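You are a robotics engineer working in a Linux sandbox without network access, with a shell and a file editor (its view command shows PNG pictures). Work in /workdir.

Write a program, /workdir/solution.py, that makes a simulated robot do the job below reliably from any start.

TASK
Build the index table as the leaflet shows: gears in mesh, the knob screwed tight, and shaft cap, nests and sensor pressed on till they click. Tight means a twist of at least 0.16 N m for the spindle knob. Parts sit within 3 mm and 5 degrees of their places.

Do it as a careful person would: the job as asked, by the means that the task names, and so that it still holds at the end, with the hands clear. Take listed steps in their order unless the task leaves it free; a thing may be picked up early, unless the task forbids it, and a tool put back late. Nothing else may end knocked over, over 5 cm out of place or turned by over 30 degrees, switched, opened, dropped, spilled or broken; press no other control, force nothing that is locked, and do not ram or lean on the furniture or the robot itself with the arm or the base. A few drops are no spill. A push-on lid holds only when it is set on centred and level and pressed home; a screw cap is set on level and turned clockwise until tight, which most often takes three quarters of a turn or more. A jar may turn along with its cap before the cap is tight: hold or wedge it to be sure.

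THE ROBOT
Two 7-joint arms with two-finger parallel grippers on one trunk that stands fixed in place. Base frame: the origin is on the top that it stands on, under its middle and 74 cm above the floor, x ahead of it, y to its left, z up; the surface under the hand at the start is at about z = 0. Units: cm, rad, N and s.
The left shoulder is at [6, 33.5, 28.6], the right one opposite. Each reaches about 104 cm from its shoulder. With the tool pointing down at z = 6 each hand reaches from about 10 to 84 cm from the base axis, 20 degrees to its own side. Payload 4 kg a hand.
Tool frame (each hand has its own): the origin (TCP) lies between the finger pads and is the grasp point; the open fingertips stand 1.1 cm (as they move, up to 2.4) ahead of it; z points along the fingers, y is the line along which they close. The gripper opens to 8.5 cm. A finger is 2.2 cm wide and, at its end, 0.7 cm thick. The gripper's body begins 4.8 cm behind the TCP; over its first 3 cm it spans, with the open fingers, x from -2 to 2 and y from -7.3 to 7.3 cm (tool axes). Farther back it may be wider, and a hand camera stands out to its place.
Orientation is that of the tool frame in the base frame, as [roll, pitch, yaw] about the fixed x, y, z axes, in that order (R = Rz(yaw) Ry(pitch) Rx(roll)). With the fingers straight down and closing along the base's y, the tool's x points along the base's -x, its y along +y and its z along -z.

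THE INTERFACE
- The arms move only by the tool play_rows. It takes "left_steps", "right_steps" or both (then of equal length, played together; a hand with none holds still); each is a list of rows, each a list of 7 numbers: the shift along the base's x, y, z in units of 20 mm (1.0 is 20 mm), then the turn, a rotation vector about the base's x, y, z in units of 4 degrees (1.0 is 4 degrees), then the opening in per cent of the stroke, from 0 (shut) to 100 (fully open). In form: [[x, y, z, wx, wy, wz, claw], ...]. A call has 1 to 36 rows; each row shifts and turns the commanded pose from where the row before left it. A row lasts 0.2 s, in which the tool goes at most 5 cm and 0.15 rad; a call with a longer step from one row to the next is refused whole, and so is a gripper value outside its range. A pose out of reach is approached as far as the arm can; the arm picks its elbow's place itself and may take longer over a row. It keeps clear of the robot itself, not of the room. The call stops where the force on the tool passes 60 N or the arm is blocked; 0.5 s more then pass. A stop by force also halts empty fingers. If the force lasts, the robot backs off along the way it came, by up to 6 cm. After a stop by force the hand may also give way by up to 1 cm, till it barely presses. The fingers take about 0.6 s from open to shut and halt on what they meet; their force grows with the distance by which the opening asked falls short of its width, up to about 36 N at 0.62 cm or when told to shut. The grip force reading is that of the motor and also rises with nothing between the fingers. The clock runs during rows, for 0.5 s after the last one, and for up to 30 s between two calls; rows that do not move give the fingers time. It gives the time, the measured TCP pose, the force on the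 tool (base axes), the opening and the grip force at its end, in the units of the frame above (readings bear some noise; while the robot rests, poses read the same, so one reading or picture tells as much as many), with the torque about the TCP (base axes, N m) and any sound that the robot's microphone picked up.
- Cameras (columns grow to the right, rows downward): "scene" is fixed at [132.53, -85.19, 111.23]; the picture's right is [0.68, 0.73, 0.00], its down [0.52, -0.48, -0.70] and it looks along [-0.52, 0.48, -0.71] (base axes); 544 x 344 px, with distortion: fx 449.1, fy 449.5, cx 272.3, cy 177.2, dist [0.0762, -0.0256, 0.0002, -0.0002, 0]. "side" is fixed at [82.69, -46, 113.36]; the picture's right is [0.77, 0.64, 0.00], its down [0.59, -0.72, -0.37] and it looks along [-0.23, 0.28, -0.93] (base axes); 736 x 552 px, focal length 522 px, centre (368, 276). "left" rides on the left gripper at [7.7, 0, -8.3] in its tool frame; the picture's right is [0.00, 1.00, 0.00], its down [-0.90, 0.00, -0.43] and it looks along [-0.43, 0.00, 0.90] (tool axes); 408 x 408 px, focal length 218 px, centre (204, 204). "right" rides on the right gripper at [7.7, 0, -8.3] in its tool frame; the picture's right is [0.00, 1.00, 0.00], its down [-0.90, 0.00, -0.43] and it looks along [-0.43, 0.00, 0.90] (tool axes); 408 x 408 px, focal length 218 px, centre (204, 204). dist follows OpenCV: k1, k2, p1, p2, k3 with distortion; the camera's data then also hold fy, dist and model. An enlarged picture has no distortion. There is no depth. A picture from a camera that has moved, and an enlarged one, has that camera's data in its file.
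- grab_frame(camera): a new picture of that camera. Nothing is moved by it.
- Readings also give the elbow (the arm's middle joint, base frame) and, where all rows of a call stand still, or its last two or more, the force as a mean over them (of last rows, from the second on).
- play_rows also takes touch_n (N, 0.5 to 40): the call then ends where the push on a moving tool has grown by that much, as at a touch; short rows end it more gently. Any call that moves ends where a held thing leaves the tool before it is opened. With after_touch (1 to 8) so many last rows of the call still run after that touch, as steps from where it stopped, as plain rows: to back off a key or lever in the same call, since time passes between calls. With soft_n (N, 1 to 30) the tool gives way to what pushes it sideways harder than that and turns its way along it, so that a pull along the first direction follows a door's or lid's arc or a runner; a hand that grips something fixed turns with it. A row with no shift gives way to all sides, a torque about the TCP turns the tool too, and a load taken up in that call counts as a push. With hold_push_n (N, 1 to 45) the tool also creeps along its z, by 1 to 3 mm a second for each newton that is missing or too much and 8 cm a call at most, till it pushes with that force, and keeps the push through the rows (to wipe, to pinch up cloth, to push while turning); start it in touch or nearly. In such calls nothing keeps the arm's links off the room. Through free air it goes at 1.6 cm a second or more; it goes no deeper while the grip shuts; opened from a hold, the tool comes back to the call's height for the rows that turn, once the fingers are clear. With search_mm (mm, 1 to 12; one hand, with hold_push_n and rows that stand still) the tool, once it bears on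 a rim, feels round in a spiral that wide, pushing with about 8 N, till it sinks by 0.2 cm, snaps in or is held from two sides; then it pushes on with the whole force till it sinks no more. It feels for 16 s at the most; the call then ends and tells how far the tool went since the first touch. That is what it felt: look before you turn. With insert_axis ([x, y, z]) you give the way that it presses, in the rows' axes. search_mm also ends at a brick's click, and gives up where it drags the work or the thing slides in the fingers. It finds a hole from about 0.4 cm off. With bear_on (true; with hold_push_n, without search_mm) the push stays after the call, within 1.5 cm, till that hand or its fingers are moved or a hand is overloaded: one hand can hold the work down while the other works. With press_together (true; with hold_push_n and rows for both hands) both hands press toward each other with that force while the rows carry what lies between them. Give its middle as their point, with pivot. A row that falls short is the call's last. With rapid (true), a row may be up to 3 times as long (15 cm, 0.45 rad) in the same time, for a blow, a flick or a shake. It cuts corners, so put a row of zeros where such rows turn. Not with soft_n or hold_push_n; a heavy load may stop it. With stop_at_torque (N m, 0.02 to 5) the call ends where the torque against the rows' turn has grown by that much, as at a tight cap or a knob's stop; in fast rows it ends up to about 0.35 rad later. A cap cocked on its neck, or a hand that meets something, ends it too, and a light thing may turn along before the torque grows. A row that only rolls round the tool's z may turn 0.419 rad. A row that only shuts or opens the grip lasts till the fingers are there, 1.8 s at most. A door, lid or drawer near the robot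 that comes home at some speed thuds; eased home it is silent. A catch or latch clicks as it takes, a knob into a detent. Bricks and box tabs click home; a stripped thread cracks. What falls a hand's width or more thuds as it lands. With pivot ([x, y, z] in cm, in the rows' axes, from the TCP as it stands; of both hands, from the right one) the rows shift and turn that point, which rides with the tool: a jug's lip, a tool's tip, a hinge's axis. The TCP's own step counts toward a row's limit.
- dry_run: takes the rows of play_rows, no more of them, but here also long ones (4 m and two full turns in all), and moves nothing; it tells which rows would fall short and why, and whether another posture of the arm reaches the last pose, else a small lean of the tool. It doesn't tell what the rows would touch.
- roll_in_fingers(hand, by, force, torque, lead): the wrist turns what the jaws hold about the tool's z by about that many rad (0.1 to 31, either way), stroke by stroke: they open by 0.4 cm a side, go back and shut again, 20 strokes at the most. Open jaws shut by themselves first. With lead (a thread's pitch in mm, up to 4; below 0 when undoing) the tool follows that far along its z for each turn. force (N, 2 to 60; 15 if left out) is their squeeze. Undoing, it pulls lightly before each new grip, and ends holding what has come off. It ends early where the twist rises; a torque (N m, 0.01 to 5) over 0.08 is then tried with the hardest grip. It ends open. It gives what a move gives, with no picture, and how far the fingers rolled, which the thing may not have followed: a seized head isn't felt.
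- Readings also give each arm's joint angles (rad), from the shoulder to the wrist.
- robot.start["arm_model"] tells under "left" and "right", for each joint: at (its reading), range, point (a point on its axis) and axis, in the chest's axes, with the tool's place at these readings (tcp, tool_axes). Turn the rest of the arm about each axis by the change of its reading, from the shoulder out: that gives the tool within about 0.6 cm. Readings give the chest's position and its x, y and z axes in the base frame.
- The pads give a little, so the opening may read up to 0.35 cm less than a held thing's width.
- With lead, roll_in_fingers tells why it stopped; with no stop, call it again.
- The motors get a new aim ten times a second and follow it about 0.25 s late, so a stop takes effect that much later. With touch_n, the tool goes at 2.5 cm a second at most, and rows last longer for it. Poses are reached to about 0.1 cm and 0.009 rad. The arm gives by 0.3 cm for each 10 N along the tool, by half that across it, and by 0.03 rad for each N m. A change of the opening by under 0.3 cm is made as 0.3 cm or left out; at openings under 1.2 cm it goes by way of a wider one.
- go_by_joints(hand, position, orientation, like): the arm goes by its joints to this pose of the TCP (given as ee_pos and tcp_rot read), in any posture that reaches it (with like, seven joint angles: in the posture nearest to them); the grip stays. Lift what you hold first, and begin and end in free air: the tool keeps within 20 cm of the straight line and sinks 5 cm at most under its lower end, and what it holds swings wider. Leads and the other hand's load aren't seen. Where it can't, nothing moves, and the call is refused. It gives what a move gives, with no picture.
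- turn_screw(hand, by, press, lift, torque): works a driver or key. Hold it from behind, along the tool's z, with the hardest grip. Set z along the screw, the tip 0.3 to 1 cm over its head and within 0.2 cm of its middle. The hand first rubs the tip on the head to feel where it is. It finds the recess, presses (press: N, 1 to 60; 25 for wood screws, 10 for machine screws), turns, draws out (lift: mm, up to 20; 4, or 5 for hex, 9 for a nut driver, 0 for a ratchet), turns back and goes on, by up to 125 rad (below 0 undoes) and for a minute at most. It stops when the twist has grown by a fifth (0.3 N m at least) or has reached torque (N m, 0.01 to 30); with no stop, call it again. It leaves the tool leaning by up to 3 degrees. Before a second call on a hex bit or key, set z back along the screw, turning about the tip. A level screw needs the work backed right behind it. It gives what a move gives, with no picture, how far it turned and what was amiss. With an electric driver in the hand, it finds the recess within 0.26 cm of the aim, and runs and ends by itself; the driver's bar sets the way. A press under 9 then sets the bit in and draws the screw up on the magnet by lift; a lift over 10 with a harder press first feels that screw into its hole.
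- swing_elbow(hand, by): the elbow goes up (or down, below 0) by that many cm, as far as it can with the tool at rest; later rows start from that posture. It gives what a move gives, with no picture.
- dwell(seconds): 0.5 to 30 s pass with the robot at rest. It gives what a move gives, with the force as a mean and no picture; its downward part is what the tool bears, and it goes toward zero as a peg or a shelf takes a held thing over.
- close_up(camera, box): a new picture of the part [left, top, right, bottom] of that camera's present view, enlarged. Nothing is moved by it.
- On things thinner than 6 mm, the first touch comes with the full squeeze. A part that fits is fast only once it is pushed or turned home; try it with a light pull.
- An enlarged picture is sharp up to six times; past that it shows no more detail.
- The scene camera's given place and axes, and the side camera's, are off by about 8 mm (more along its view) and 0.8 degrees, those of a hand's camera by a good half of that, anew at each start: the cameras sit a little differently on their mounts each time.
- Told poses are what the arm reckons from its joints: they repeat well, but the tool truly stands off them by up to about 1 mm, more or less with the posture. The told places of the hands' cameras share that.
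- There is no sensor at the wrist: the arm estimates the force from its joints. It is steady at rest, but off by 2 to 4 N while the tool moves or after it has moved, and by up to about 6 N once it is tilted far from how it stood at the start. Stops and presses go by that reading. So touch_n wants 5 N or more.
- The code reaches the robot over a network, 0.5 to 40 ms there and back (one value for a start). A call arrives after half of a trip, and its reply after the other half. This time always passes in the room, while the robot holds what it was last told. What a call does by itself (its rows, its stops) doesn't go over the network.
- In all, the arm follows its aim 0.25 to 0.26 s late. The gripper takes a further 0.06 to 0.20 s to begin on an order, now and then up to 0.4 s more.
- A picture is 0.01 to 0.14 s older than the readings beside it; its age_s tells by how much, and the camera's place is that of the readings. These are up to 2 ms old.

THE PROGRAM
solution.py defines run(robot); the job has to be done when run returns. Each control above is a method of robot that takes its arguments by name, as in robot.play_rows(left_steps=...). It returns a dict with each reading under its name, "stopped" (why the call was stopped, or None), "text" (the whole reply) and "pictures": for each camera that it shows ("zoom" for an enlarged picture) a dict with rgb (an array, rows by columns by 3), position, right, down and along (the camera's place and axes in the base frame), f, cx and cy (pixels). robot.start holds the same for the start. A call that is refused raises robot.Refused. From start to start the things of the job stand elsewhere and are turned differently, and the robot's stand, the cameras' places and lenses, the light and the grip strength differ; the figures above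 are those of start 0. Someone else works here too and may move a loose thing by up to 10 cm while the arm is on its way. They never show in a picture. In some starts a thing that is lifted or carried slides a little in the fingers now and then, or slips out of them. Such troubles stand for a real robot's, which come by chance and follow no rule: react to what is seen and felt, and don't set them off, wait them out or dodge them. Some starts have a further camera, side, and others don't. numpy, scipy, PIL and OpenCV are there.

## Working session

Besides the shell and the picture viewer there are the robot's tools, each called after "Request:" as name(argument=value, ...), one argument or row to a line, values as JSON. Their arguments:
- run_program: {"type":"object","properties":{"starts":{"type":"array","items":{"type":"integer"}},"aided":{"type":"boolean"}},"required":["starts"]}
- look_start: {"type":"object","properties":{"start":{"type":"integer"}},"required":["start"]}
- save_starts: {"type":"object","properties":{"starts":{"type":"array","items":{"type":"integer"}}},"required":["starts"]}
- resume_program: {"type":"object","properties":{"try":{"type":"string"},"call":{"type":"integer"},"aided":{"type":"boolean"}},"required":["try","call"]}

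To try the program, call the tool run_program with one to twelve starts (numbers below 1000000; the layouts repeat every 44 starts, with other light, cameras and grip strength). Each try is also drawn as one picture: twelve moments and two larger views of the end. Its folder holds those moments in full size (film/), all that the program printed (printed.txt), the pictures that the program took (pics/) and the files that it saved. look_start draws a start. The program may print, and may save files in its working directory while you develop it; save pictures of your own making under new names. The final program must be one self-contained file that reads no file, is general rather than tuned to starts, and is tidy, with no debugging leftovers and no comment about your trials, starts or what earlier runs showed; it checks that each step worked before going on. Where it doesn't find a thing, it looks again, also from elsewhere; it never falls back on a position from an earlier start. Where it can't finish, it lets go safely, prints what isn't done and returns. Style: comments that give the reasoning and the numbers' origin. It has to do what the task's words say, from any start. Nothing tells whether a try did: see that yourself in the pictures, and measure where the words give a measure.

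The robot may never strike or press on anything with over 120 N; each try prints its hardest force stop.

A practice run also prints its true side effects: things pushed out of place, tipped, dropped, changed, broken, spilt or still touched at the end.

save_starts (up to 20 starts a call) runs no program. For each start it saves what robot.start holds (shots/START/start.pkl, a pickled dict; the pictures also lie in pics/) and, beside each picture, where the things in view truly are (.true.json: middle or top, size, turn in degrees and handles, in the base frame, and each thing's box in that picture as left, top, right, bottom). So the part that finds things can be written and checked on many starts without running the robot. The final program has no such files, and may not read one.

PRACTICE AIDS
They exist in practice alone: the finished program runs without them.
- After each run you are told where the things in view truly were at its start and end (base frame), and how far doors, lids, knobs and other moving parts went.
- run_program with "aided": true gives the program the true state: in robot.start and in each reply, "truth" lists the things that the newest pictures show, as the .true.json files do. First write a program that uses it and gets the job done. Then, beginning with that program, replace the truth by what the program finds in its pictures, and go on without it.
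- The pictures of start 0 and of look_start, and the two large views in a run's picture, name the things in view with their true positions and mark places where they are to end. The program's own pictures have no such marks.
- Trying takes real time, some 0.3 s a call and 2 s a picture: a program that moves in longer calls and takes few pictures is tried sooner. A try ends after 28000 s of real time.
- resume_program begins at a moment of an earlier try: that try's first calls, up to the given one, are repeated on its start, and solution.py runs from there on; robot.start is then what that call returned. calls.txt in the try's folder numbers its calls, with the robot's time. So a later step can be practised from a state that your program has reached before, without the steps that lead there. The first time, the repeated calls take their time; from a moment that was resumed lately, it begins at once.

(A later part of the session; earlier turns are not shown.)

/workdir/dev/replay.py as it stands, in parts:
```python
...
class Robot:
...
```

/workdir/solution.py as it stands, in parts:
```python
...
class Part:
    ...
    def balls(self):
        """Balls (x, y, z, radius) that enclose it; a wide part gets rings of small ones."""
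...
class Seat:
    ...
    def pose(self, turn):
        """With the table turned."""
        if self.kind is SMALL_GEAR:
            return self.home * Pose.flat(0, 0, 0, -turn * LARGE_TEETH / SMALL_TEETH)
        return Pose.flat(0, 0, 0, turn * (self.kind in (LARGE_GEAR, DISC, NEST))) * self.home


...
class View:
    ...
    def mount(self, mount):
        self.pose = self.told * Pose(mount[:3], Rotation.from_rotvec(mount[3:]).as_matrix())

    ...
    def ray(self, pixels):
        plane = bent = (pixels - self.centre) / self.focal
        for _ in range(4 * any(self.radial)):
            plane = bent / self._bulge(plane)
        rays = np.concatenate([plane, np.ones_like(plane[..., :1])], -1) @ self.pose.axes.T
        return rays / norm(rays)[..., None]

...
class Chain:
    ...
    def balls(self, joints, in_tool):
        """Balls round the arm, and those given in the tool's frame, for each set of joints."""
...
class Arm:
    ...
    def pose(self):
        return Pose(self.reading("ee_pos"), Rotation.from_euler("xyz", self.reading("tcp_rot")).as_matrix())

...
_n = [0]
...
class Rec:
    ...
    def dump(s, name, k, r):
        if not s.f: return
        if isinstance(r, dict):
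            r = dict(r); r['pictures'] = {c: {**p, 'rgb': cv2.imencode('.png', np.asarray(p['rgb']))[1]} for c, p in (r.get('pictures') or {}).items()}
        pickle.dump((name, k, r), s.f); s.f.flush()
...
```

```bash
cd /workdir && sed -n 1,420p src/60_job.py
```

```text
# ---------------------------------------------------------------- the job

OPEN_BY = 1.1                   # the gap beyond a part's width; hand and part are each known to 0.15
PAD = 1.1                       # half a finger's width
CARRY = SPINDLE_TOP + 4.5       # the height of a part's foot over the plate
BEARING_DROP = 2.0              # the palm would meet the spindle, so the bearing slides the last bit
SEATED = 0.3                    # a part that is caught on its post stands at least 0.7 too high
PUSH_FITS = (CAP, NEST, SENSOR)
LEANS = sorted(np.arange(-7, 6) * 0.16, key=abs)    # beyond these the camera or the wrist meets the bench
SQUARE = 0.035                  # with the table turned by no more, the nests are within 0.2 of their places
TRIES = 16                      # a part that lies upside down and far off takes five


def gaps(kind):
    return [kind.width, kind.width + OPEN_BY]


def tips_back(part, lean):
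    """Whether a fallen part, taken with this lean, can be put down a quarter turn further."""
    return bool(part.tilt) and min(LEANS) <= lean - np.sign(lean) * ON_SIDE <= max(LEANS) and lean != 0


def grasps(part, lean=0.0, count=48):
    """Tool poses that take a part by its sides, low down, for headings all round; a leaning pad
    takes it by its lowest corner. On the small gear they put two teeth on each pad. On a fallen
    part the pads stay within its foot and its side, so that it can be set down on either."""
    kind, dip, level = part.kind, PAD * np.sin(lean), PAD * np.cos(lean)
    if part.tilt == ON_SIDE:
        headings = part.pose.yaw + np.pi * (lean > 0) + np.array([0] if tips_back(part, lean) else [0, np.pi])
        axes = fingers_down(headings, lean)
        tips = part.pose((kind.floor + 0.2 + level) * UP) - min(level, kind.radius - 0.2 - abs(dip)) * UP
    else:
        count = SMALL_TEETH if kind is SMALL_GEAR else count
        axes = fingers_down(part.pose.yaw + 2 * np.pi * np.arange(count) / count, lean)
        ahead = np.sign(lean) * min(abs(dip), kind.radius - 0.2 - level) if tips_back(part, lean) else dip
        tips = part.spot + ahead * np.cross(axes[:, :, 1], UP) + (kind.floor + 0.25 + abs(dip)) * UP
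    return tips - tip_ahead(kind.width) * axes[:, :, 2], axes


def best_stand(arm, part, lean=0.0, slant=0.0, count=48):
    """The best of these grasps and its worth. The hand comes from above, and slant from behind."""
    places, axes = grasps(part, lean, count)
    rises = HOVER * UP - slant * np.cross(axes[:, :, 1], UP)
    worth = arm.rate(places, axes, rises, gaps(part.kind), part)
    best = worth.argmax()
    return worth[best], Stand(Pose(places[best], axes[best]), rises[best])


class Job:
    def __init__(self, robot):
        self.link = Link(robot)
        self.arms = left, right = [Arm(self.link, side) for side in ("left", "right")]
        left.other, right.other = right, left
        self.random = np.random.default_rng(0)
        self.bench = self.active = None
        self.lost_at = None     # where a part last went missing
        self.touched = False    # whether the machine may have changed since the last look at it

    def use(self, arm):
        """Only one arm works at a time; the other waits out of its way."""
        if arm is not self.active:
            arm.other.park()
            self.active = arm
        return arm

    def find_bench(self):
        """True fits score over 1.0 for the plate and 0.6 for the leaflet, of 2 at the most. For
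        other views the hands rise and turn on the spot, which is safe wherever things stand."""
        pictures, views = self.link.now["pictures"], []
        for spare in (0.15, 0.15, 0.1, 0.0, -0.15):
            balls = np.vstack([TRUNK] + [arm.balls() for arm in self.arms])
            views += [View(picture, balls=balls + (0, 0, 0, 0.4 if name in ("left", "right") else 1.0))
                      for name, picture in pictures.items()]
            plate, plate_fit = find_plate(views)
            leaflet, leaflet_fit = find_leaflet(views, plate)
            if plate_fit > 1.0 + spare and leaflet_fit > 0.6 + spare:
                break
            for arm in self.arms:
                arm.line(arm.aim.moved(4 * UP))
                arm.swing(arm.joints - (0, 0, 0, 0, 0, 0, 0.7) * np.sign(arm.joints))
            pictures = {name: self.link.call("grab_frame", camera=name)["pictures"][name] for name in pictures}
        else:
            raise Missing("the base plate and the leaflet can't be found")
        self.bench, self.lost_at = Bench(plate, leaflet), plate.at
        for arm in self.arms:
            arm.bench = self.bench
        for arm in self.arms:
            arm.choose_rest()

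    def calibrate(self):
        """An arm that fails in this can still fetch parts for the other."""
        for arm in 2 * sorted(self.arms, key=lambda arm: norm(arm.pose.at - self.bench.plate.at)):
            try:
                if not arm.plate:
                    calibrate(self.use(arm))
                    self.bench.plate = Pose.flat(*arm.plate.at[:2], 0, arm.plate.yaw)
            except Trouble as trouble:
                report(trouble)
        if not any(arm.plate for arm in self.arms):
            raise Missing("neither hand camera makes out the base plate")

    def search(self, kinds):
        """Looks over the bench, place by place, till no part of these kinds is missing. A single
        one may have fallen, so the tops of the machine and of the wide parts are searched as well."""
        bench = self.bench
        tops = bench.tops() if len(kinds) == 1 and kinds[0].hidden else []
        cells = bench.plate(grid(*(np.arange(low + 2, high, 3.0) for low, high in zip(BENCH_LOW, BENCH_HIGH)), [1.0]))
        cells = np.vstack([cells[bench.distance(cells) > 1]]
                          + [middle + ring(0.6 * radius, 1.0)[::6, 0] for middle, radius in tops])
        # Parts lie within reach of the work; one that was moved or has fallen is seldom over 15 from there.
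        worth = np.exp(-(norm(cells - bench.plate.at) / 45) ** 2)
        worth += 10 * (len(kinds) == 1) * np.exp(-(norm((cells - self.lost_at)[:, :2]) / 15) ** 2)
        for _ in range(14):
            if not bench.missing(kinds):
                return
            view = take_stock(self.active)
            for middle, radius in tops:
                if bench.missing(kinds) and visible(view.pose, middle[None] + UP, TRUNK, view.solids)[0]:
                    search_top(self.active, middle, radius)
            if not bench.missing(kinds):
                return
            # A cell counts as seen if a part on it would show whole; a second look is still worth a little.
            around = [visible(view.pose, cells + step, view.balls, view.solids) for step in ring(2.0, 0)[::12, 0]]
            worth[np.all(around, 0)] *= 0.03
            choices = [(*best_lookout(arm, cells, worth, self.random), arm) for arm in self.arms]
            _, pose, arm = max(choices, key=lambda choice: choice[0] * (1.5 if choice[2] is self.active else 1))
            try:
                if pose:
                    self.use(arm).travel(pose)
            except Trouble as trouble:
                report(trouble)

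    def overlooks(self):
        """Brings a calibrated hand to one view of the machine after another."""
        arm = self.active if self.active.plate else self.active.other
        if arm is self.active and norm((arm.pose.at - arm.plate.at)[:2]) < 13:
            yield arm
        for stand in calibration_stands(arm):
            self.use(arm).travel(stand)
            yield arm

    def survey(self, seat=None):
        """Measures the table's turn. Gives the seat's part if it shows on its post from any side."""
        bench, measured, seen = self.bench, GEAR_SEAT not in self.bench.filled, None
        for arm in self.overlooks():
            if not measured:
                turn, fit = match_table(arm.zoom(arm.plate(7 * UP), 8.5), arm.plate, bench.filled)
                measured = fit > SURE
                bench.turn = turn if measured else bench.turn
            if seat and not seen:
                guess = Part(seat.kind, arm.plate * seat.pose(bench.turn))
                part, fit = match_seated(arm.zoom(guess.middle + 0.5 * UP, seat.kind.reach + 1.5), guess)
                seen = part if fit > SURE else None
            if measured and (seen or not seat):
                break
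        return seen

    # -------- choosing

    def seat_ratings(self, seat):
        """The least lean with which an arm gets to the seat, and for each such arm how well it can
        set the part on with each of the grasps. The knob is rolled about the fingers, so they can't lean."""
        kind = seat.kind
        for lean in LEANS[:1 if kind is KNOB else 5]:
            ratings = {}
            for arm in (arm for arm in self.arms if arm.plate):
                part = Part(kind, arm.plate * seat.pose(self.bench.turn).moved(BEARING_DROP * (kind is BEARING) * UP))
                worth = arm.rate(*grasps(part, lean), (CARRY - part.pose.at[2]) * UP, gaps(kind), part)
                if worth.max() > -np.inf:
                    ratings[arm] = worth
            if ratings:
                return lean, ratings
        raise Cramped(f"no arm reaches the place of the {kind.name}")

    def direct_plan(self, kind, lean, ratings):
        """The best arm, upright part, grasp and turn of the part at its seat."""
        best = (-np.inf, None)
        for (arm, at_seat), part in product(ratings.items(), self.bench.loose_of(kind)):
            if part.tilt:
                continue
            places, axes = grasps(part, lean)
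            taking = arm.rate(places, axes, HOVER * UP, gaps(kind), part)
            turns = 2 * np.pi * np.arange(len(axes)) / len(axes)
            fits = np.abs(wrap(turns[:, None] - turns, kind.period or turns[1])) < 0.01
            worth = np.where(fits, taking[:, None] + at_seat, -np.inf) + (arm is self.active)
            i, j = np.unravel_index(worth.argmax(), worth.shape)
            if worth[i, j] > best[0]:
                best = (worth[i, j], (arm, part, Stand(Pose(places[i], axes[i]), HOVER * UP), turns[j] - turns[i]))
        return best[1]

    def free_spot(self, arm, held, lean, takers):
        """A stand that puts a held part down with this lean: near the hand, with room for the fingers
        all round, and where one of the takers can take it straight from above, or tip it back."""
        bench, kind = self.bench, held.kind
        spots = bench.plate(grid(*(np.arange(low, high, 3.0) for low, high in zip(BENCH_LOW, BENCH_HIGH)), [0.0]))
        room = np.minimum(bench.distance(spots), bench.inset(spots)) - max(kind.radius + 1.5, kind.reach + 1, 5)
        for pose in arm.failures:
            room[norm(spots - pose.at) < 12] = 0
        feet = np.array([np.zeros(2)] + [each.chain.shoulder[:2] for each in self.arms])
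        away = norm(spots[:, None, :2] - feet)
        reach = away[:, [1 + self.arms.index(taker) for taker in takers]]
        usable = (room > 0) & (away.min(1) > 12 + kind.radius) & ((reach > 28) & (reach < 64)).any(1)
        cost = 0.03 * norm(spots - arm.pose.at) + 0.02 * norm(spots - bench.plate.at) - 0.4 * np.minimum(room, 4)
        axes = fingers_down(np.arange(12) * np.pi / 6, lean)
        under = np.array([Part(kind, Pose(0 * UP, each) * held.pose).spot for each in axes])
        for k in sorted(np.flatnonzero(usable), key=cost.__getitem__)[:150]:
            worth = arm.rate(spots[k] - under, axes, HOVER * UP, gaps(kind))
            stand = Stand(Pose((spots[k] - under)[worth.argmax()], axes[worth.argmax()]), HOVER * UP)
            part = Part(kind, stand.pose * held.pose)
            onward = product(self.arms, (0.8, -0.8)) if part.tilt else product(takers, [0.0])
            if worth.max() > 0 and any(best_stand(taker, part, lean, count=6)[0] > 0 for taker, lean in onward):
                return stand
        return None

    def moving_plan(self, kind, takers):
        """An arm, part, grasp and free spot that bring a part of this kind within the takers' reach,
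        or else within the easy reach of the arm itself. A fallen part is tipped back by a quarter
        turn if that can be done where it lies. Coming at a slant gets under the trunk's clamp."""
        def plan(arm, part, grasp, lean, takers):
            held = Part(kind, grasp.pose.inverse() * part.pose)
            spot = self.free_spot(arm, held, lean - np.sign(lean) * ON_SIDE * tips_back(part, lean), takers)
            return spot and (arm, part, grasp, spot)

        options = []
        for slant, lean, arm, part in product((0, 7, -7), LEANS, self.arms, self.bench.loose_of(kind)):
            worth, grasp = best_stand(arm, part, lean, slant)
            good = worth > 1.5 and (not part.tilt or tips_back(part, lean)) and plan(arm, part, grasp, lean, takers)
            if good:
                return good
            if worth > -np.inf:
                options.append((worth - 0.7 * abs(lean) + 4 * tips_back(part, lean), arm, part, grasp, lean))
        options.sort(key=lambda option: -option[0])
        for (_, arm, part, grasp, lean), own in product(options[:6], (False, True)):
            good = plan(arm, part, grasp, lean, [arm] if own else takers)
            if good:
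                return good
        raise Cramped(f"no arm can take the {kind.name}")

    # -------- handling

    def take(self, arm, part, grasp):
        """Looks at the part once more from above it, since it may have been moved, and picks it up."""
        kind, held, self.lost_at = part.kind, grasp.pose.inverse() * part.pose, part.spot
        self.use(arm).set_gap(kind.width + OPEN_BY)
        arm.approach(grasp)
        take_stock(arm)
        seen, fit = match_part(arm.zoom(part.middle, kind.radius + kind.height / 2 + 1), part, 0.8)
        if fit < SURE - (0.15 if part.tilt else 0.05) or part not in self.bench.loose:
            self.bench.forget(part)
            raise Trouble(f"the {kind.name} isn't where it was")
        period = 2 * np.pi if part.tilt == ON_SIDE else kind.period * (not part.tilt)
        turned = wrap(seen.pose.yaw - part.pose.yaw, period) if period else 0.0
        part.pose = kind.resting(seen.spot, part.pose.yaw + turned, part.tilt)
        grasp.pose = part.pose * held.inverse()
        if abs(turned) > 0.1 or arm.rate(grasp.pose.at, grasp.pose.axes, grasp.rise, gaps(kind), part)[0] == -np.inf:
            raise Trouble(f"the {kind.name} has to be taken another way")
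        if arm.line(grasp.pose, 0.5, touch_n=10):
            arm.fail(f"the hand was stopped at the {kind.name}")
        self.bench.forget(part)
        arm.set_gap(0)
        arm.held = Part(kind, arm.pose.inverse() * part.pose)
        arm.held.pose.at[1] = 0         # the fingers centre it
        if not arm.holds():
            arm.fail(f"the fingers didn't get the {kind.name}")
        arm.back_out()

    def let_go(self, arm):
        kind, arm.held = arm.held.kind, None
        arm.set_gap(kind.width + OPEN_BY)
        arm.back_out()

    def put_down(self, arm, spot):
        """It may have slid by 1 in the fingers, so the bench is felt for."""
        arm.approach(spot)
        if not arm.line(spot.backed(0.25), 0.5, touch_n=10):
            arm.line(spot.backed(-0.03), 0.25, touch_n=6)
        part = Part(arm.held.kind, arm.pose * arm.held.pose)
        if not arm.holds() or part.spot[2] > 1.5:
            arm.fail(f"the {part.kind.name} didn't get down to the bench")
        self.bench.loose.append(Part(part.kind, part.kind.resting(part.spot * (1, 1, 0), part.pose.yaw, part.tilt)))
        self.let_go(arm)

    def check_hold(self, arm):
        """Measures how the part sits in the fingers: it may have slid or tipped on the way."""
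        kind = arm.held.kind
        view = arm.zoom(arm.pose(arm.held.middle), kind.radius + kind.height / 2 + 0.7)
        pose, fit = match_held(view, arm.pose, arm.held)
        if fit < SURE - 0.1:        # the hand's shadow lies on it
            arm.fail(f"the {kind.name} can't be made out in the fingers")
        tipped, arm.held.pose = np.arccos(min(pose.axes[:, 2] @ arm.held.pose.axes[:, 2], 1)), pose
        # The knob is rolled about the tool's own axis, so it has to be on that.
        if tipped > 0.12 or kind is KNOB and norm(pose(np.outer((0, kind.height), UP))[:, :2]).max() > 0.2:
            raise Trouble(f"the {kind.name} sits askew in the fingers")

    def find_peg(self, arm, place):
        """A nest's place as its peg stands now: the table turns under a light push."""
        guesses = [arm.plate * Pose.flat(0, 0, 0, turn) * arm.plate.inverse() * place for turn in span(0.2, 0.01)]
        view = arm.zoom(place.at, 2.5)
        pose = view.refine(peg_wire, view.search(peg_wire, guesses, 0.16, 0.04), (0.1, 0.1, *[FIXED] * 4))
        if view.support(peg_wire, pose) < SURE - 0.1:
            arm.fail("the nest's peg can't be made out")
        return pose.at

    def press_home(self, arm):
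        """Push fits take up to 24 N, and their click tells that they are home. Then the push is eased off."""
        for force in (16, 26, 36, 2):
            if force == 2 or not self.link.snaps:
                arm.play([arm.aim] * 8, hold_push_n=force, insert_axis=[0, 0, -1])
        return self.link.snaps > 0

    def screw_tight(self, arm):
        """0.25 N m leaves a margin over the 0.16 asked for, as the robot only estimates the twist.
        The thread has a lead of 1.25 mm and takes six turns; a call lasts for two of them. A knob
        that binds within three turns, or never does, sits askew and is screwed off again."""
        def roll(by, **options):
            lead = 1.25 * np.sign(by)
            reply = self.link.call("roll_in_fingers", hand=arm.side, by=by, force=30, lead=lead, **options)
            arm.aim = arm.pose
            return abs(reply["fingers rolled"]), reply["stopped"] or ""

        rolled, stopped = 0.0, ""
        while rolled < 70 and not stopped:
            more, stopped = roll(20, torque=0.25)
            rolled += max(more, 1)
        if rolled > 19 and "torque asked for" in stopped:
            return True
        for _ in range(6):
            roll(-20)
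            if arm.holds():
                return False
        raise Trouble("the knob doesn't come off again")

    def set_on(self, arm, seat, turn):
        """Lowers the held part on to its post, turned so much from its seat, and brings it home."""
        kind, lowest = seat.kind, BEARING_DROP * (seat.kind is BEARING)
        place = arm.plate * seat.pose(self.bench.turn) * Pose.flat(0, 0, 0, turn)
        post = seat.post_top - seat.home.at[2]

        def tool(height):
            return goal.moved(height * UP) * arm.held.pose.inverse()

        def height():
            return (place.inverse() * arm.pose * arm.held.pose).at[2]

        # If teeth meet teeth, or the square its socket's rim, it is tried a little to either side.
        for twist in np.array([0, 1, -1]) * {SMALL_GEAR: SMALL_GEAR.period / 4, DISC: 0.04}.get(kind, 0):
            goal = place * Pose.flat(0, 0, 0, twist)
            arm.back_out()
            arm.approach(Stand(tool(lowest), (CARRY - seat.home.at[2] - lowest) * UP))
            self.link.snaps = 0
            if kind is NEST:
                goal.at = self.find_peg(arm, place)
            if arm.line(tool(post + 2), 0.5, touch_n=12):
                arm.fail(f"the {kind.name} was stopped above its place")
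            self.check_hold(arm)
            if arm.rate(tool(lowest + 0.1).at, tool(0).axes, 0 * UP, gaps(kind), Part(kind, goal))[0] == -np.inf:
                raise Trouble(f"the {kind.name} can't be set on as it is held")
            arm.line(tool(post + 0.5), 0.7)
            arm.line(tool(lowest or -0.3), 0.25, touch_n=7)
            # The knob's thread takes 0.8 above its seat; higher up it stands on the spindle's tip.
            if arm.holds() and not self.link.snaps and height() > lowest + (1.0 if kind is KNOB else SEATED):
                arm.play([arm.aim] * 3, hold_push_n=10, search_mm=3, insert_axis=[0, 0, -1])
            if not arm.holds():
                raise Trouble(f"the {kind.name} slipped out")
            if kind in PUSH_FITS:
                home = self.press_home(arm)
            elif kind is KNOB:
                home = height() < 1.1 and self.screw_tight(arm)
            else:
                home = height() < lowest + SEATED
            if home:
                self.bench.filled.append(seat)
                return self.let_go(arm)
        arm.fail(f"the {kind.name} doesn't go home")

    # -------- the steps

    def confirm(self, seat):
        """Whether the part is seen to be in its place. One that slipped on to its post may be; but
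        a click or a tight thread has to have been felt, or else the part is taken up again."""
        bench, kind = self.bench, seat.kind
        felt = seat in bench.filled
        part = self.survey(seat if felt or bench.missing([kind]) else None)
        home = part and part.pose.at[2] < seat.home.at[2] + 1.5 * SEATED and (felt or kind not in (*PUSH_FITS, KNOB))
        bench.filled = [other for other in bench.filled if other is not seat] + [seat] * bool(home)
        if part and not home:
            bench.loose.append(part)
        self.touched = False
        return bool(home)

    def fit(self, seat):
        """One attempt at a step, which may only get its part nearer. Gives whether the step is done."""
        kind = self.bench.wanted = seat.kind
        if self.touched and self.confirm(seat):
            return True
        self.search([kind])
        if not self.bench.loose_of(kind):
            self.touched = True
            raise Missing(f"the {kind.name} can't be found")
        lean, ratings = self.seat_ratings(seat)
        plan = self.direct_plan(kind, lean, ratings)
        if not plan:
            arm, part, grasp, spot = self.moving_plan(kind, list(ratings))
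            self.take(arm, part, grasp)
            self.put_down(arm, spot)
            return False
        arm, part, grasp, turn = plan
        self.take(arm, part, grasp)
        self.touched = True
        self.set_on(arm, seat, turn)
        return self.confirm(seat)

    def straighten(self):
        """The table turns freely, and pressing the nests on turns it a little. With a nest as its
        handle it is set square to the plate as in the leaflet, by 0.3 at a time. Gives whether it was."""
        bench, best = self.bench, (-np.inf,)
        self.survey()
        off = np.clip(wrap(bench.turn, np.pi / 2), -0.3, 0.3)
        if abs(off) < SQUARE:
            return True
```

```bash
cd /workdir && sed -n 421,900p src/60_job.py; sed -n 1,90p src/20_vision.py
```

```text
        for arm, seat in product((arm for arm in self.arms if arm.plate), NEST_SEATS):
            nest = Part(NEST, arm.plate * seat.pose(bench.turn))
            back = arm.plate * Pose.flat(0, 0, 0, -off) * arm.plate.inverse()
            places, axes = grasps(nest, count=24)
            worth = (arm.rate(places, axes, HOVER * UP, gaps(NEST), nest) + (arm is self.active)
                     + arm.rate(back(places), back.axes @ axes, HOVER * UP, gaps(NEST), nest))
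            if worth.max() > best[0]:
                best = (worth.max(), arm, Pose(places[worth.argmax()], axes[worth.argmax()]), back)
        if len(best) == 1:
            raise Cramped("no hand gets at a nest to turn the table")
        _, arm, grasp, back = best
        self.use(arm).set_gap(NEST.width + OPEN_BY)
        arm.approach(Stand(grasp, HOVER * UP))
        if arm.line(grasp, 0.5, touch_n=10):
            arm.fail("the hand was stopped at the nest")
        goal = back * arm.pose
        arm.set_gap(0)
        # The arm lags by up to 0.2 in so short a move; a second one makes that up.
        if not arm.line(back * grasp, 0.2, touch_n=20):
            arm.line(arm.aim.moved((goal.at - arm.pose.at) * (1, 1, 0)))
        arm.set_gap(NEST.width + OPEN_BY)
        arm.back_out()
        return False

    def recover(self):
        """Backs the hand out of what it was doing, and leaves what it holds on the bench."""
        arm = self.active
        if arm.held:
            self.link.call("dwell", seconds=0.5)        # fingers that have lost their part need time to shut
        if arm.held and not arm.holds():
            kind, arm.held, self.lost_at = arm.held.kind, None, arm.pose.at
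            arm.set_gap(kind.width + OPEN_BY)
        arm.back_out()
        if arm.held:
            # The lean with which it stands upright, or else lies level.
            x, _, z = arm.held.pose.axes[:, 2]
            leans = [lean for lean in wrap(np.arctan2(-x, -z) + ON_SIDE * np.array([0, 1, -1, 2])) if -1.2 < lean < 0.9]
            spot = self.free_spot(arm, arm.held, leans[0], [arm]) or self.free_spot(arm, arm.held, leans[0], self.arms)
            if not spot:
                raise Cramped(f"there is no free spot for the {arm.held.kind.name}")
            self.put_down(arm, spot)

    def leave(self):
        self.active.park()
        return True

    def persist(self, attempt):
        """Makes attempts till one says that it is done; gives whether one did."""
        searches = self.bench.squeeze = 0
        for _ in range(TRIES):
            try:
                self.recover()
                if attempt():
                    return True
            except Trouble as trouble:
                report(trouble)
                searches += isinstance(trouble, Missing)
                self.bench.squeeze = min(self.bench.squeeze + 0.3 * isinstance(trouble, Cramped), 0.9)
            if searches == 2:
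                break
        return False

    def build(self):
        """Gives what isn't done. Each step rests on those before it, so none is skipped."""
        seats, undone = list(SEATS), []
        try:
            self.find_bench()
            self.calibrate()
            self.search(KINDS)
            while seats and self.persist(partial(self.fit, seats[0])):
                seats.pop(0)
        except Trouble as trouble:
            report(trouble)
        if not seats and not self.persist(self.straighten):
            undone.append("setting the table square")
        if self.active and not self.persist(self.leave):
            undone.append("getting the hands clear")
        return [f"fitting the {seat.kind.name}" for seat in seats] + undone


def run(robot):
    undone = Job(robot).build()
    print("Not done: " + ", ".join(undone) + "." if undone else "The index table is built.")
# ---------------------------------------------------------------- pictures

FIXED = 1e-4    # the spread of a parameter that is known
DARK = 14       # under this grey level the grain drowns most edges


class View:
    """A picture with its camera. mount corrects the camera's told place: a shift and a rotation
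    vector in the camera's own axes. balls and solids are what may stand in the line of sight."""

    def __init__(self, picture, mount=np.zeros(6), balls=np.zeros((0, 4)), solids=(), bench_tint=None):
        self.rgb, self.balls, self.solids = np.asarray(picture["rgb"]), balls, list(solids)
        u, _, vt = np.linalg.svd(np.array([picture["right"], picture["down"], picture["along"]]).T)
        self.told = Pose(np.array(picture["position"], float), u @ vt)
        self.focal = np.array([picture["f"], picture.get("fy", picture["f"])])
        self.centre = np.array([picture["cx"], picture["cy"]]) - 0.5     # pixel centres are whole numbers
        self.radial = picture.get("dist", (0.0, 0.0))[:2]
        self.size = np.array(self.rgb.shape[1::-1])
        self.smooth = cv2.GaussianBlur(self.rgb.astype(np.float32), (0, 0), 0.9)
        self.mount(mount)
        # The offset of 6 grey levels keeps the grain of dark pixels from passing for colour.
        logs = np.log(cv2.GaussianBlur(self.smooth, (0, 0), 0.6) + 6)
        tint = logs[..., ::2] - logs[..., 1:2]
        if bench_tint is None:
            # The bench top is the picture's main pale green: (-0.25, -0.16), give or take 0.15 of cast.
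            lit = tint[logs[..., 1] > np.log(40)][::5]
            trials = grid(span(0.3, 0.02), span(0.3, 0.02)) + (-0.25, -0.16)
            counts = np.array([(norm(lit[::9] - trial) < 0.04).sum() for trial in trials])
            bench_tint = trials[np.argmax((counts + 1) * np.exp(-(norm(trials - trials.mean(0)) / 0.2) ** 2))]
        self.bench_tint, self.tint = bench_tint, tint - bench_tint

    def balance(self, bench_pixels):
        offset = np.median(self.tint[bench_pixels], 0)
        self.bench_tint, self.tint = self.bench_tint + offset, self.tint - offset

    def mount(self, mount):
        self.pose = self.told * Pose(mount[:3], Rotation.from_rotvec(mount[3:]).as_matrix())

    def _bulge(self, plane):
        r2 = np.minimum((plane ** 2).sum(-1, keepdims=True), 1.5)
        return 1 + self.radial[0] * r2 + self.radial[1] * r2 ** 2

    def pixel(self, points):
        local = (points - self.pose.at) @ self.pose.axes
        plane = local[..., :2] / np.maximum(local[..., 2:], 1e-3)
        return (plane * self._bulge(plane) if any(self.radial) else plane) * self.focal + self.centre

    def ray(self, pixels):
        plane = bent = (pixels - self.centre) / self.focal
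        for _ in range(4 * any(self.radial)):
            plane = bent / self._bulge(plane)
        rays = np.concatenate([plane, np.ones_like(plane[..., :1])], -1) @ self.pose.axes.T
        return rays / norm(rays)[..., None]

    def ground(self, pixels, z):
        rays = self.ray(pixels)
        return self.pose.at + rays * (z - self.pose.at[2]) / np.minimum(rays[..., 2:], -1e-3)

    def scale(self, point):
        """Pixels to the cm at a point."""
        return self.focal[0] / max((point - self.pose.at) @ self.pose.axes[:, 2], 1.0)

    def inside(self, pixels, border=0):
        return ((pixels >= border) & (pixels <= self.size - 1 - border)).all(-1)

    def sees(self, points):
        return self.inside(self.pixel(points), 3) & in_sight(self.pose.at, points, self.balls, self.solids)

    def coloured(self, colour):
        low, high = COLOURS[colour]
        return ((self.tint > low) & (self.tint < high)).all(-1)

    def sample(self, image, points):
        """The image's values at the points' pixels, 0 outside the picture."""
        pixels = np.clip(self.pixel(points), -1, self.size).round().astype(int) + 1
        return np.pad(image, 1)[pixels[..., 1], pixels[..., 0]]

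    def open_pixels(self, z, balls=None, solids=None):
        """The pixels whose sight reaches down to the height z; worked out on a coarser raster."""
        columns, rows = (np.linspace(1, n - 2, n // 3) for n in self.size)
        points = self.ground(grid(rows, columns)[:, ::-1], z)
        free = in_sight(self.pose.at, points, self.balls if balls is None else balls, solids or self.solids)
        free = free.reshape(len(rows), -1)
        return cv2.resize(free.astype(np.uint8), tuple(map(int, self.size))) > 0

    def place(self, wire, pose):
        """A wire at a pose. One with flanks is given as a function of the eye's place."""
        return placed_wire(wire(pose.inverse()(self.pose.at)) if callable(wire) else wire, pose)

    def shown(self, wire):
```

```bash
cd /workdir && cat dev/mont.py; cat dev/wrap.py; cat dev/k1.py; sed -n 330,366p runs/022_start144/calls.txt | cut -c1-200
```

```text
"""mont.py cols size RUN:call ... -> a.png"""
import sys,cv2,numpy as np
from replay import records,decode
cols,S=int(sys.argv[1]),int(sys.argv[2]); cache={}; ims=[]
for a in sys.argv[3:]:
    run,i=a.split(':')
    if run not in cache: cache[run]=[x for x in records('../runs/'+run) if not isinstance(x[2],str)]
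    p=list(decode(cache[run][int(i)][2])['pictures'].values())[0]
    im=cv2.resize((255*(p['rgb'][...,::-1]/255)**.6).astype(np.uint8),(S,S),interpolation=cv2.INTER_AREA); cv2.putText(im,a[4:].replace('start',''),(3,14),0,.5,(0,255,255),1); ims.append(im)
while len(ims)%cols: ims.append(0*ims[0])
cv2.imwrite('a.png',np.vstack([np.hstack(ims[i:i+cols]) for i in range(0,len(ims),cols)]))


# ======== dev wrapper
import time, pickle, os, resource, sys
np.set_printoptions(precision=2, suppress=True, linewidth=200)
_n = [0]
_REPLAY = os.environ.get('REPLAY')
_log = sys.stdout if _REPLAY else open('dev.txt', 'w')
def log(*a): print(*a, file=_log, flush=True)
class Rec:
    def __init__(s, robot):
        s.r = robot; s.start = robot.start; s.Refused = robot.Refused
        s.f = None if _REPLAY else open('log.pkl', 'wb'); s.dump('start', {}, robot.start)
    def dump(s, name, k, r):
        if not s.f: return
        if isinstance(r, dict):
            r = dict(r); r['pictures'] = {c: {**p, 'rgb': cv2.imencode('.png', np.asarray(p['rgb']))[1]} for c, p in (r.get('pictures') or {}).items()}
        pickle.dump((name, k, r), s.f); s.f.flush()
    def __getattr__(s, name):
        def f(**k):
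            try: r = getattr(s.r, name)(**k)
            except s.Refused as e:
                s.dump(name, k, str(e)); log('   REFUSED', name, e); raise
            _n[0] += 1; s.dump(name, k, r)
            extra = [l for l in r['text'].split('\n') if not l.startswith(('time', 'left_', 'right_', 'chest', 'left joints', 'right joints', 'truth'))] if name not in ('close_up', 'grab_frame') else []
            if extra: log('   #%d t=%.1f %s' % (_n[0], r['time'], name), {a: b for a, b in k.items() if 'steps' not in a and a not in ('like', 'position', 'orientation')}, ' | '.join(extra)[:400])
            return r
        return f
_support = View.support
_k = [0]
def _draw(self, wire, pose):
    out = _support(self, wire, pose)
    if os.environ.get('DRAW'):
        wire = self.place(wire, pose)
        im = cv2.resize((255 * (self.rgb[:, :, ::-1] / 255.) ** .7).astype(np.uint8), None, fx=1.0, fy=1.0)
        for u in self.pixel(wire[self.shown(wire), 0]):
            cv2.circle(im, (int(u[0] * 16), int(u[1] * 16)), 12, (255, 0, 255), -1, cv2.LINE_AA, 4)
        cv2.putText(im, '%.2f' % out, (3, 400), 0, 0.5, (0, 255, 255), 1)
        _k[0] += 1; cv2.imwrite('%s/f%03d_%03d.png' % (os.environ['DRAW'], _n[0], _k[0]), im)
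    return out
View.support = _draw
_identify = identify
def identify(arm, view, colour, pixel, width):
    p = _identify(arm, view, colour, pixel, width)
    log('  blob #%d' % _n[0], colour, view.ground(pixel, 1.0)[:2], 'w %.1f' % width, '->', p and (p.kind.name, p.pose.at[:2], round(np.degrees(p.pose.yaw), 1), round(np.degrees(p.tilt))))
    return p
_check = Job.check_hold
def _check_hold(self, arm):
    h = arm.held.pose
    try: _check(self, arm)
    finally: f = arm.held.pose; log('   hold #%d' % _n[0], arm.side, f.at - h.at, Rotation.from_matrix(f.axes @ h.axes.T).as_rotvec() * 57.3, 'gap', arm.gap)
Job.check_hold = _check_hold
def report(t): log('  TROUBLE', t)
_run = run
def run(robot):
    t = time.time()
    try: _run(Rec(robot))
    except Exception:
        import traceback; log(traceback.format_exc()); raise
    finally: print('real %.0f cpu %.0f rss %d' % (time.time() - t, time.process_time(), resource.getrusage(0).ru_maxrss / 1024))
def _logged(name, show):
    inner = globals()[name]
    def f(*a, **k):
        r = inner(*a, **k); log('   %s #%d' % (name, _n[0]), *show(r, *a)); return r
    globals()[name] = f
_logged('match_table', lambda r, *a: ('%.1f' % np.degrees(wrap(r[0], np.pi / 2)), 'fit %.2f' % r[1]))
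_logged('match_seated', lambda r, v, g: (r[0].pose.at - g.pose.at, 'fit %.2f' % r[1]))
_logged('search_top', lambda r, arm, m, rad: (m, [(p.spot, round(p.tilt, 1)) for p in arm.bench.loose_of(arm.bench.wanted)]))
_logged('find_plate', lambda r, *a: ('%.2f' % r[1],))
_logged('find_leaflet', lambda r, *a: ('%.2f' % r[1], r[0].at, round(np.degrees(r[0].yaw))))
_fit, _straighten, _peg = Job.fit, Job.straighten, Job.find_peg
def _f(self, seat): log('STEP', seat.kind.name, 't', self.link.now['time']); return _fit(self, seat)
def _s(self): log('STEP straighten t', self.link.now['time']); return _straighten(self)
def _p(self, arm, place): r = _peg(self, arm, place); log('   peg', r - place.at); return r
Job.fit, Job.straighten, Job.find_peg = _f, _s, _p
import pickle,glob,sys,cv2,numpy as np
import core as C
np.set_printoptions(precision=2,suppress=True,linewidth=200)
K={k.name:k for k in C.KINDS}; ims=[]
for f in sorted(glob.glob('id_014*.pkl')):
    for r in pickle.load(open(f,'rb')):
        if r['what']!='look': continue
        p=C.Part(K[r['res'][0]],C.Pose(*r['res'][1:]))
        if not p.tilt: continue
        v=C.View(*r['args']); s,fit=C.match_part(v,p,0.8)
        sup=v.support(p.kind.all_round,s.pose)
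        im=(255*(v.rgb[...,::-1]/255)**.6).astype(np.uint8).copy(); w=v.place(p.kind.all_round,s.pose)
        for u in v.pixel(w[v.shown(w),0]): cv2.circle(im,(int(u[0]*16),int(u[1]*16)),14,(255,0,255),-1,cv2.LINE_AA,4)
        im=cv2.resize(im,(250,250),interpolation=cv2.INTER_AREA); cv2.putText(im,'%s:%d %.2f %.2f (%.2f)'%(r['run'][9:],r['n'],fit,sup,r['fit']),(3,14),0,.45,(0,255,255),1); ims.append((sup,im))
print(len(ims),np.array(sorted(s for s,_ in ims)))
ims=[im for _,im in sorted(ims,key=lambda x:x[0])][:18]
cv2.imwrite('a.png',np.vstack([np.hstack(ims[i:i+6]) for i in range(0,18,6)]))
330 792.6 s play_rows
331 794.3 s play_rows
332 796.4 s go_by_joints
333 797.7 s go_by_joints
334 798.7 s dwell
335 799.9 s play_rows
336 799.9 s grab_frame
337 800.2 s close_up
338 803.1 s play_rows
339 805.7 s go_by_joints
340 805.8 s grab_frame
341 806.0 s close_up
342 810.3 s play_rows
343 812.0 s play_rows
344 813.5 s play_rows
345 815.1 s go_by_joints
346 820.0 s go_by_joints
347 822.1 s go_by_joints
348 823.6 s go_by_joints
349 827.0 s play_rows
350 829.7 s play_rows
351 831.1 s play_rows
352 832.6 s play_rows
353 833.8 s play_rows
354 836.7 s go_by_joints
355 842.5 s go_by_joints
356 842.5 s grab_frame
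357 842.7 s close_up
358 843.7 s play_rows
359 843.7 s grab_frame
360 843.9 s close_up
361 848.4 s go_by_joints
362 848.4 s grab_frame
363 848.7 s close_up
364 850.3 s close_up
365 850.4 s close_up
366 850.7 s close_up
```

```bash
cd /workdir/dev && OMP_NUM_THREADS=1 python mont.py 4 400 022_start144:337 022_start144:360 022_start144:363 022_start144:377 022_start144:388 022_start144:391 022_start144:397 022_start144:403 022_start144:437 022_start144:449 022_start144:455 022_start144:488; ls -la a.png
```

```text
-rw-r--r-- 1 agent agent 2345061 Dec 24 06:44 a.png
```

View /workdir/dev/a.png

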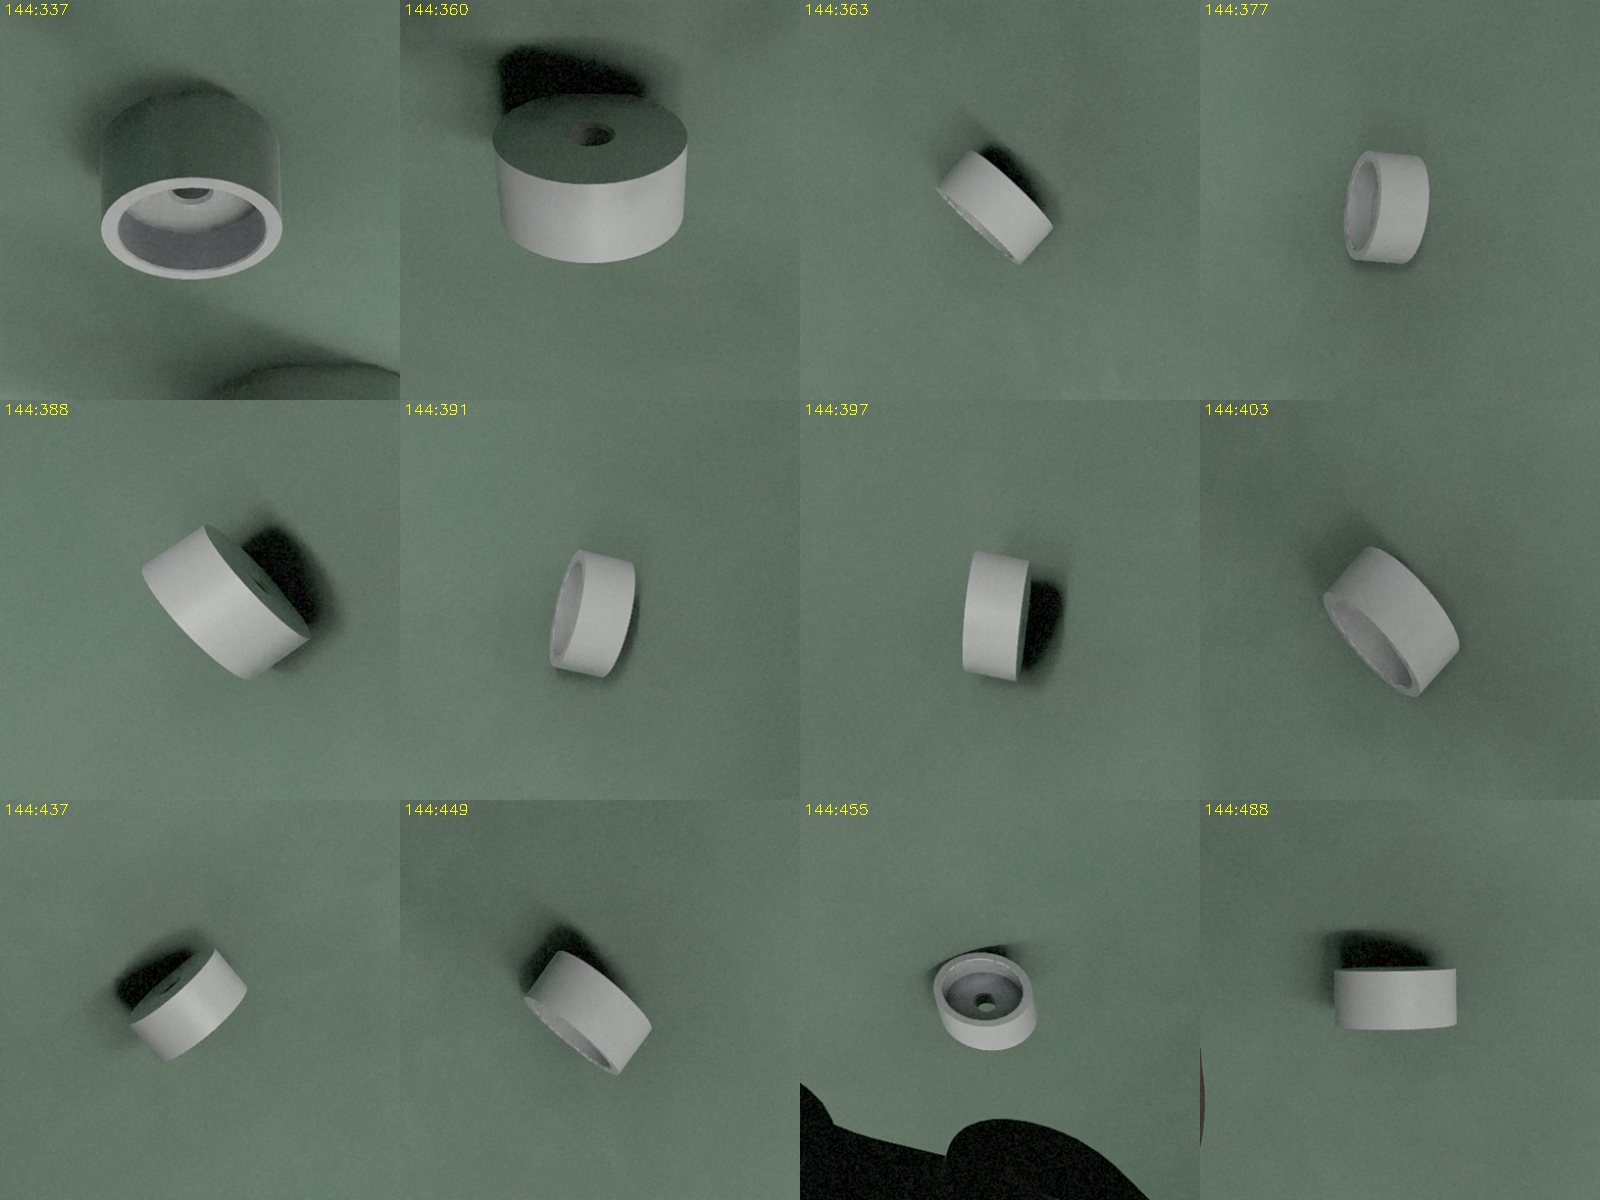

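```bash
cd /workdir/dev && cat replay.py; cat z7.py; ls *.py | tr '\n' ' '; ls id_* | head -50; nproc
```

```text
"""replay.py RUNDIR : runs the current solution.py against a recorded try (pictures drawn to dev/draw)."""
import sys,os,pickle,cv2,runpy,shutil,numpy as np
def records(d):
    out=[]
    with open(d+'/log.pkl','rb') as f:
        while True:
            try: out.append(pickle.load(f))
            except EOFError: return out
def decode(r):
    r=dict(r); r['pictures']={c:{**p,'rgb':cv2.imdecode(p['rgb'],1)} for c,p in r['pictures'].items()}; return r
class End(BaseException): pass
class Robot:
    class Refused(Exception): pass
    def __init__(s,d): s.log=records(d); s.start=decode(s.log[0][2]); s.i=0
    def __getattr__(s,name):
        def f(**k):
            s.i+=1
            if s.i>=len(s.log): raise End('end of log')
            n,a,r=s.log[s.i]
            if n!=name: raise End(f'diverged at {s.i}: {name} instead of {n}')
            if isinstance(r,str): raise s.Refused(r)
            return decode(r)
        return f
if __name__=='__main__':
    os.environ['REPLAY']='1'
    if 'NODRAW' not in os.environ:
        D=os.environ['DRAW']=os.environ.get('DRAWDIR','/workdir/dev/draw'); shutil.rmtree(D,True); os.makedirs(D)
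    try: runpy.run_path(sys.argv[2] if len(sys.argv)>2 else '/workdir/solution.py')['run'](Robot(sys.argv[1]))
    except End as e: print(e)
import sys,os,numpy as np
os.environ['REPLAY']='1'
from replay import *
import importlib.util
spec=importlib.util.spec_from_file_location('sol',sys.argv[2] if len(sys.argv)>2 else '/workdir/solution.py'); S=importlib.util.module_from_spec(spec); sys.modules['sol']=S; spec.loader.exec_module(S)
S.log=lambda *a:None
_route=S.Arm.route; cnt=[0]
def route(self,goal):
    try: return _route(self,goal)
    except S.Cramped:
        room=lambda q:self.clearance(np.atleast_2d(q),self.in_tool(),S.TALLEST,other=self.other.balls())
        print(S._n,self.side,'from',self.joints,self.pose.at,room(self.joints),'to',goal,self.chain.forward(goal)[0],room(goal),'other',self.other.joints,self.other.pose.at,flush=True)
        import pickle; self.link.robot=None; pickle.dump((self,goal),open('/tmp/stuck%s.pkl'%os.environ.get('K',''),'wb')); raise End('dumped')
S.Arm.route=route
try: S.run(Robot('../runs/'+sys.argv[1]))
except End as e: print(e)
acc.py c1.py c2.py cal.py cal2.py calls.py core.py e.py ed.py fake.py g1.py g2.py g3.py g4.py geo.py grab.py h1.py h2.py h3.py hold_data.py k1.py k2.py kin0.py lib0.py map.py mont.py pic.py pl.py q1.py q2.py q3.py q4.py q5.py replay.py sc.py sheet.py slips.py sum.py t1.py t2.py t3.py t4.py tile.py tr.py tr2.py truth.py undef.py vw.py w4.py w5.py w6.py why.py why2.py why3.py wrap.py x1.py x2.py x3.py x4.py x4m.py x5.py x6.py x7.py x8.py x9.py z1.py z2.py z3.py z4.py z5.py z6.py z7.py id_014_start1.pkl
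id_014_start26.pkl
id_014_start3.pkl
id_014_start8.pkl
2
```

```bash
cd /workdir/dev && cat > m1.py <<'E'
"""m1.py RUN : replays a run with its own build and dumps what identify and take looked at."""
import sys,os,numpy as np,pickle,importlib.util
os.environ['REPLAY']='1'
from replay import *
run=sys.argv[1]
spec=importlib.util.spec_from_file_location('sol','../runs/%s/solution.py'%run); S=importlib.util.module_from_spec(spec); sys.modules['sol']=S; spec.loader.exec_module(S)
S.log=lambda *a:None
out=[]; last={}
_view=S.Arm.view
def view(self,picture):
    v=_view(self,picture); v.args=(picture,self.mount.copy(),v.balls.copy(),[s.copy() for s in v.solids],None if self.bench_tint is None else self.bench_tint.copy()); last['v']=v; return v
S.Arm.view=view
def pack(a): p=dict(a[0]); p['rgb']=cv2.imencode('.png',p['rgb'])[1]; return (p,)+a[1:]
_id=S.identify
def identify(arm,v,colour,pixel,width):
    n=S._n[0]; p=_id(arm,v,colour,pixel,width)
    if S._n[0]>n:
        out.append(dict(what='id',run=run,n=S._n[0],close=pack(last['v'].args),eye=v.pose.at.copy(),ray=v.ray(pixel),colour=colour,width=width,
            wanted=arm.bench.wanted and arm.bench.wanted.name,res=p and (p.kind.name,p.pose.at.copy(),p.pose.axes.copy())))
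    return p
S.identify=identify
_mp=S.match_part
def mp(v,guess,half):
    r=_mp(v,guess,half)
    if half==0.8: out.append(dict(what='look',run=run,n=S._n[0],close=pack(v.args),guess=(guess.kind.name,guess.pose.at.copy(),guess.pose.axes.copy()),fit=r[1],res=(guess.kind.name,r[0].pose.at.copy(),r[0].pose.axes.copy())))
    return r
S.match_part=mp
try: S.run(Robot('../runs/'+run))
except End as e: print(e)
os.makedirs('ids',exist_ok=True); pickle.dump(out,open('ids/%s.pkl'%run,'wb')); print(run,len(out))
E
export OMP_NUM_THREADS=1; time (python m1.py 022_start144 & python m1.py 022_start146; wait)
```

```text
Not done: fitting the nest, fitting the position sensor.
real 86 cpu 86 rss 264
022_start144 52
The index table is built.
real 87 cpu 86 rss 255
022_start146 73
real	1m28.092s
user	2m51.149s
sys	0m0.801s
```

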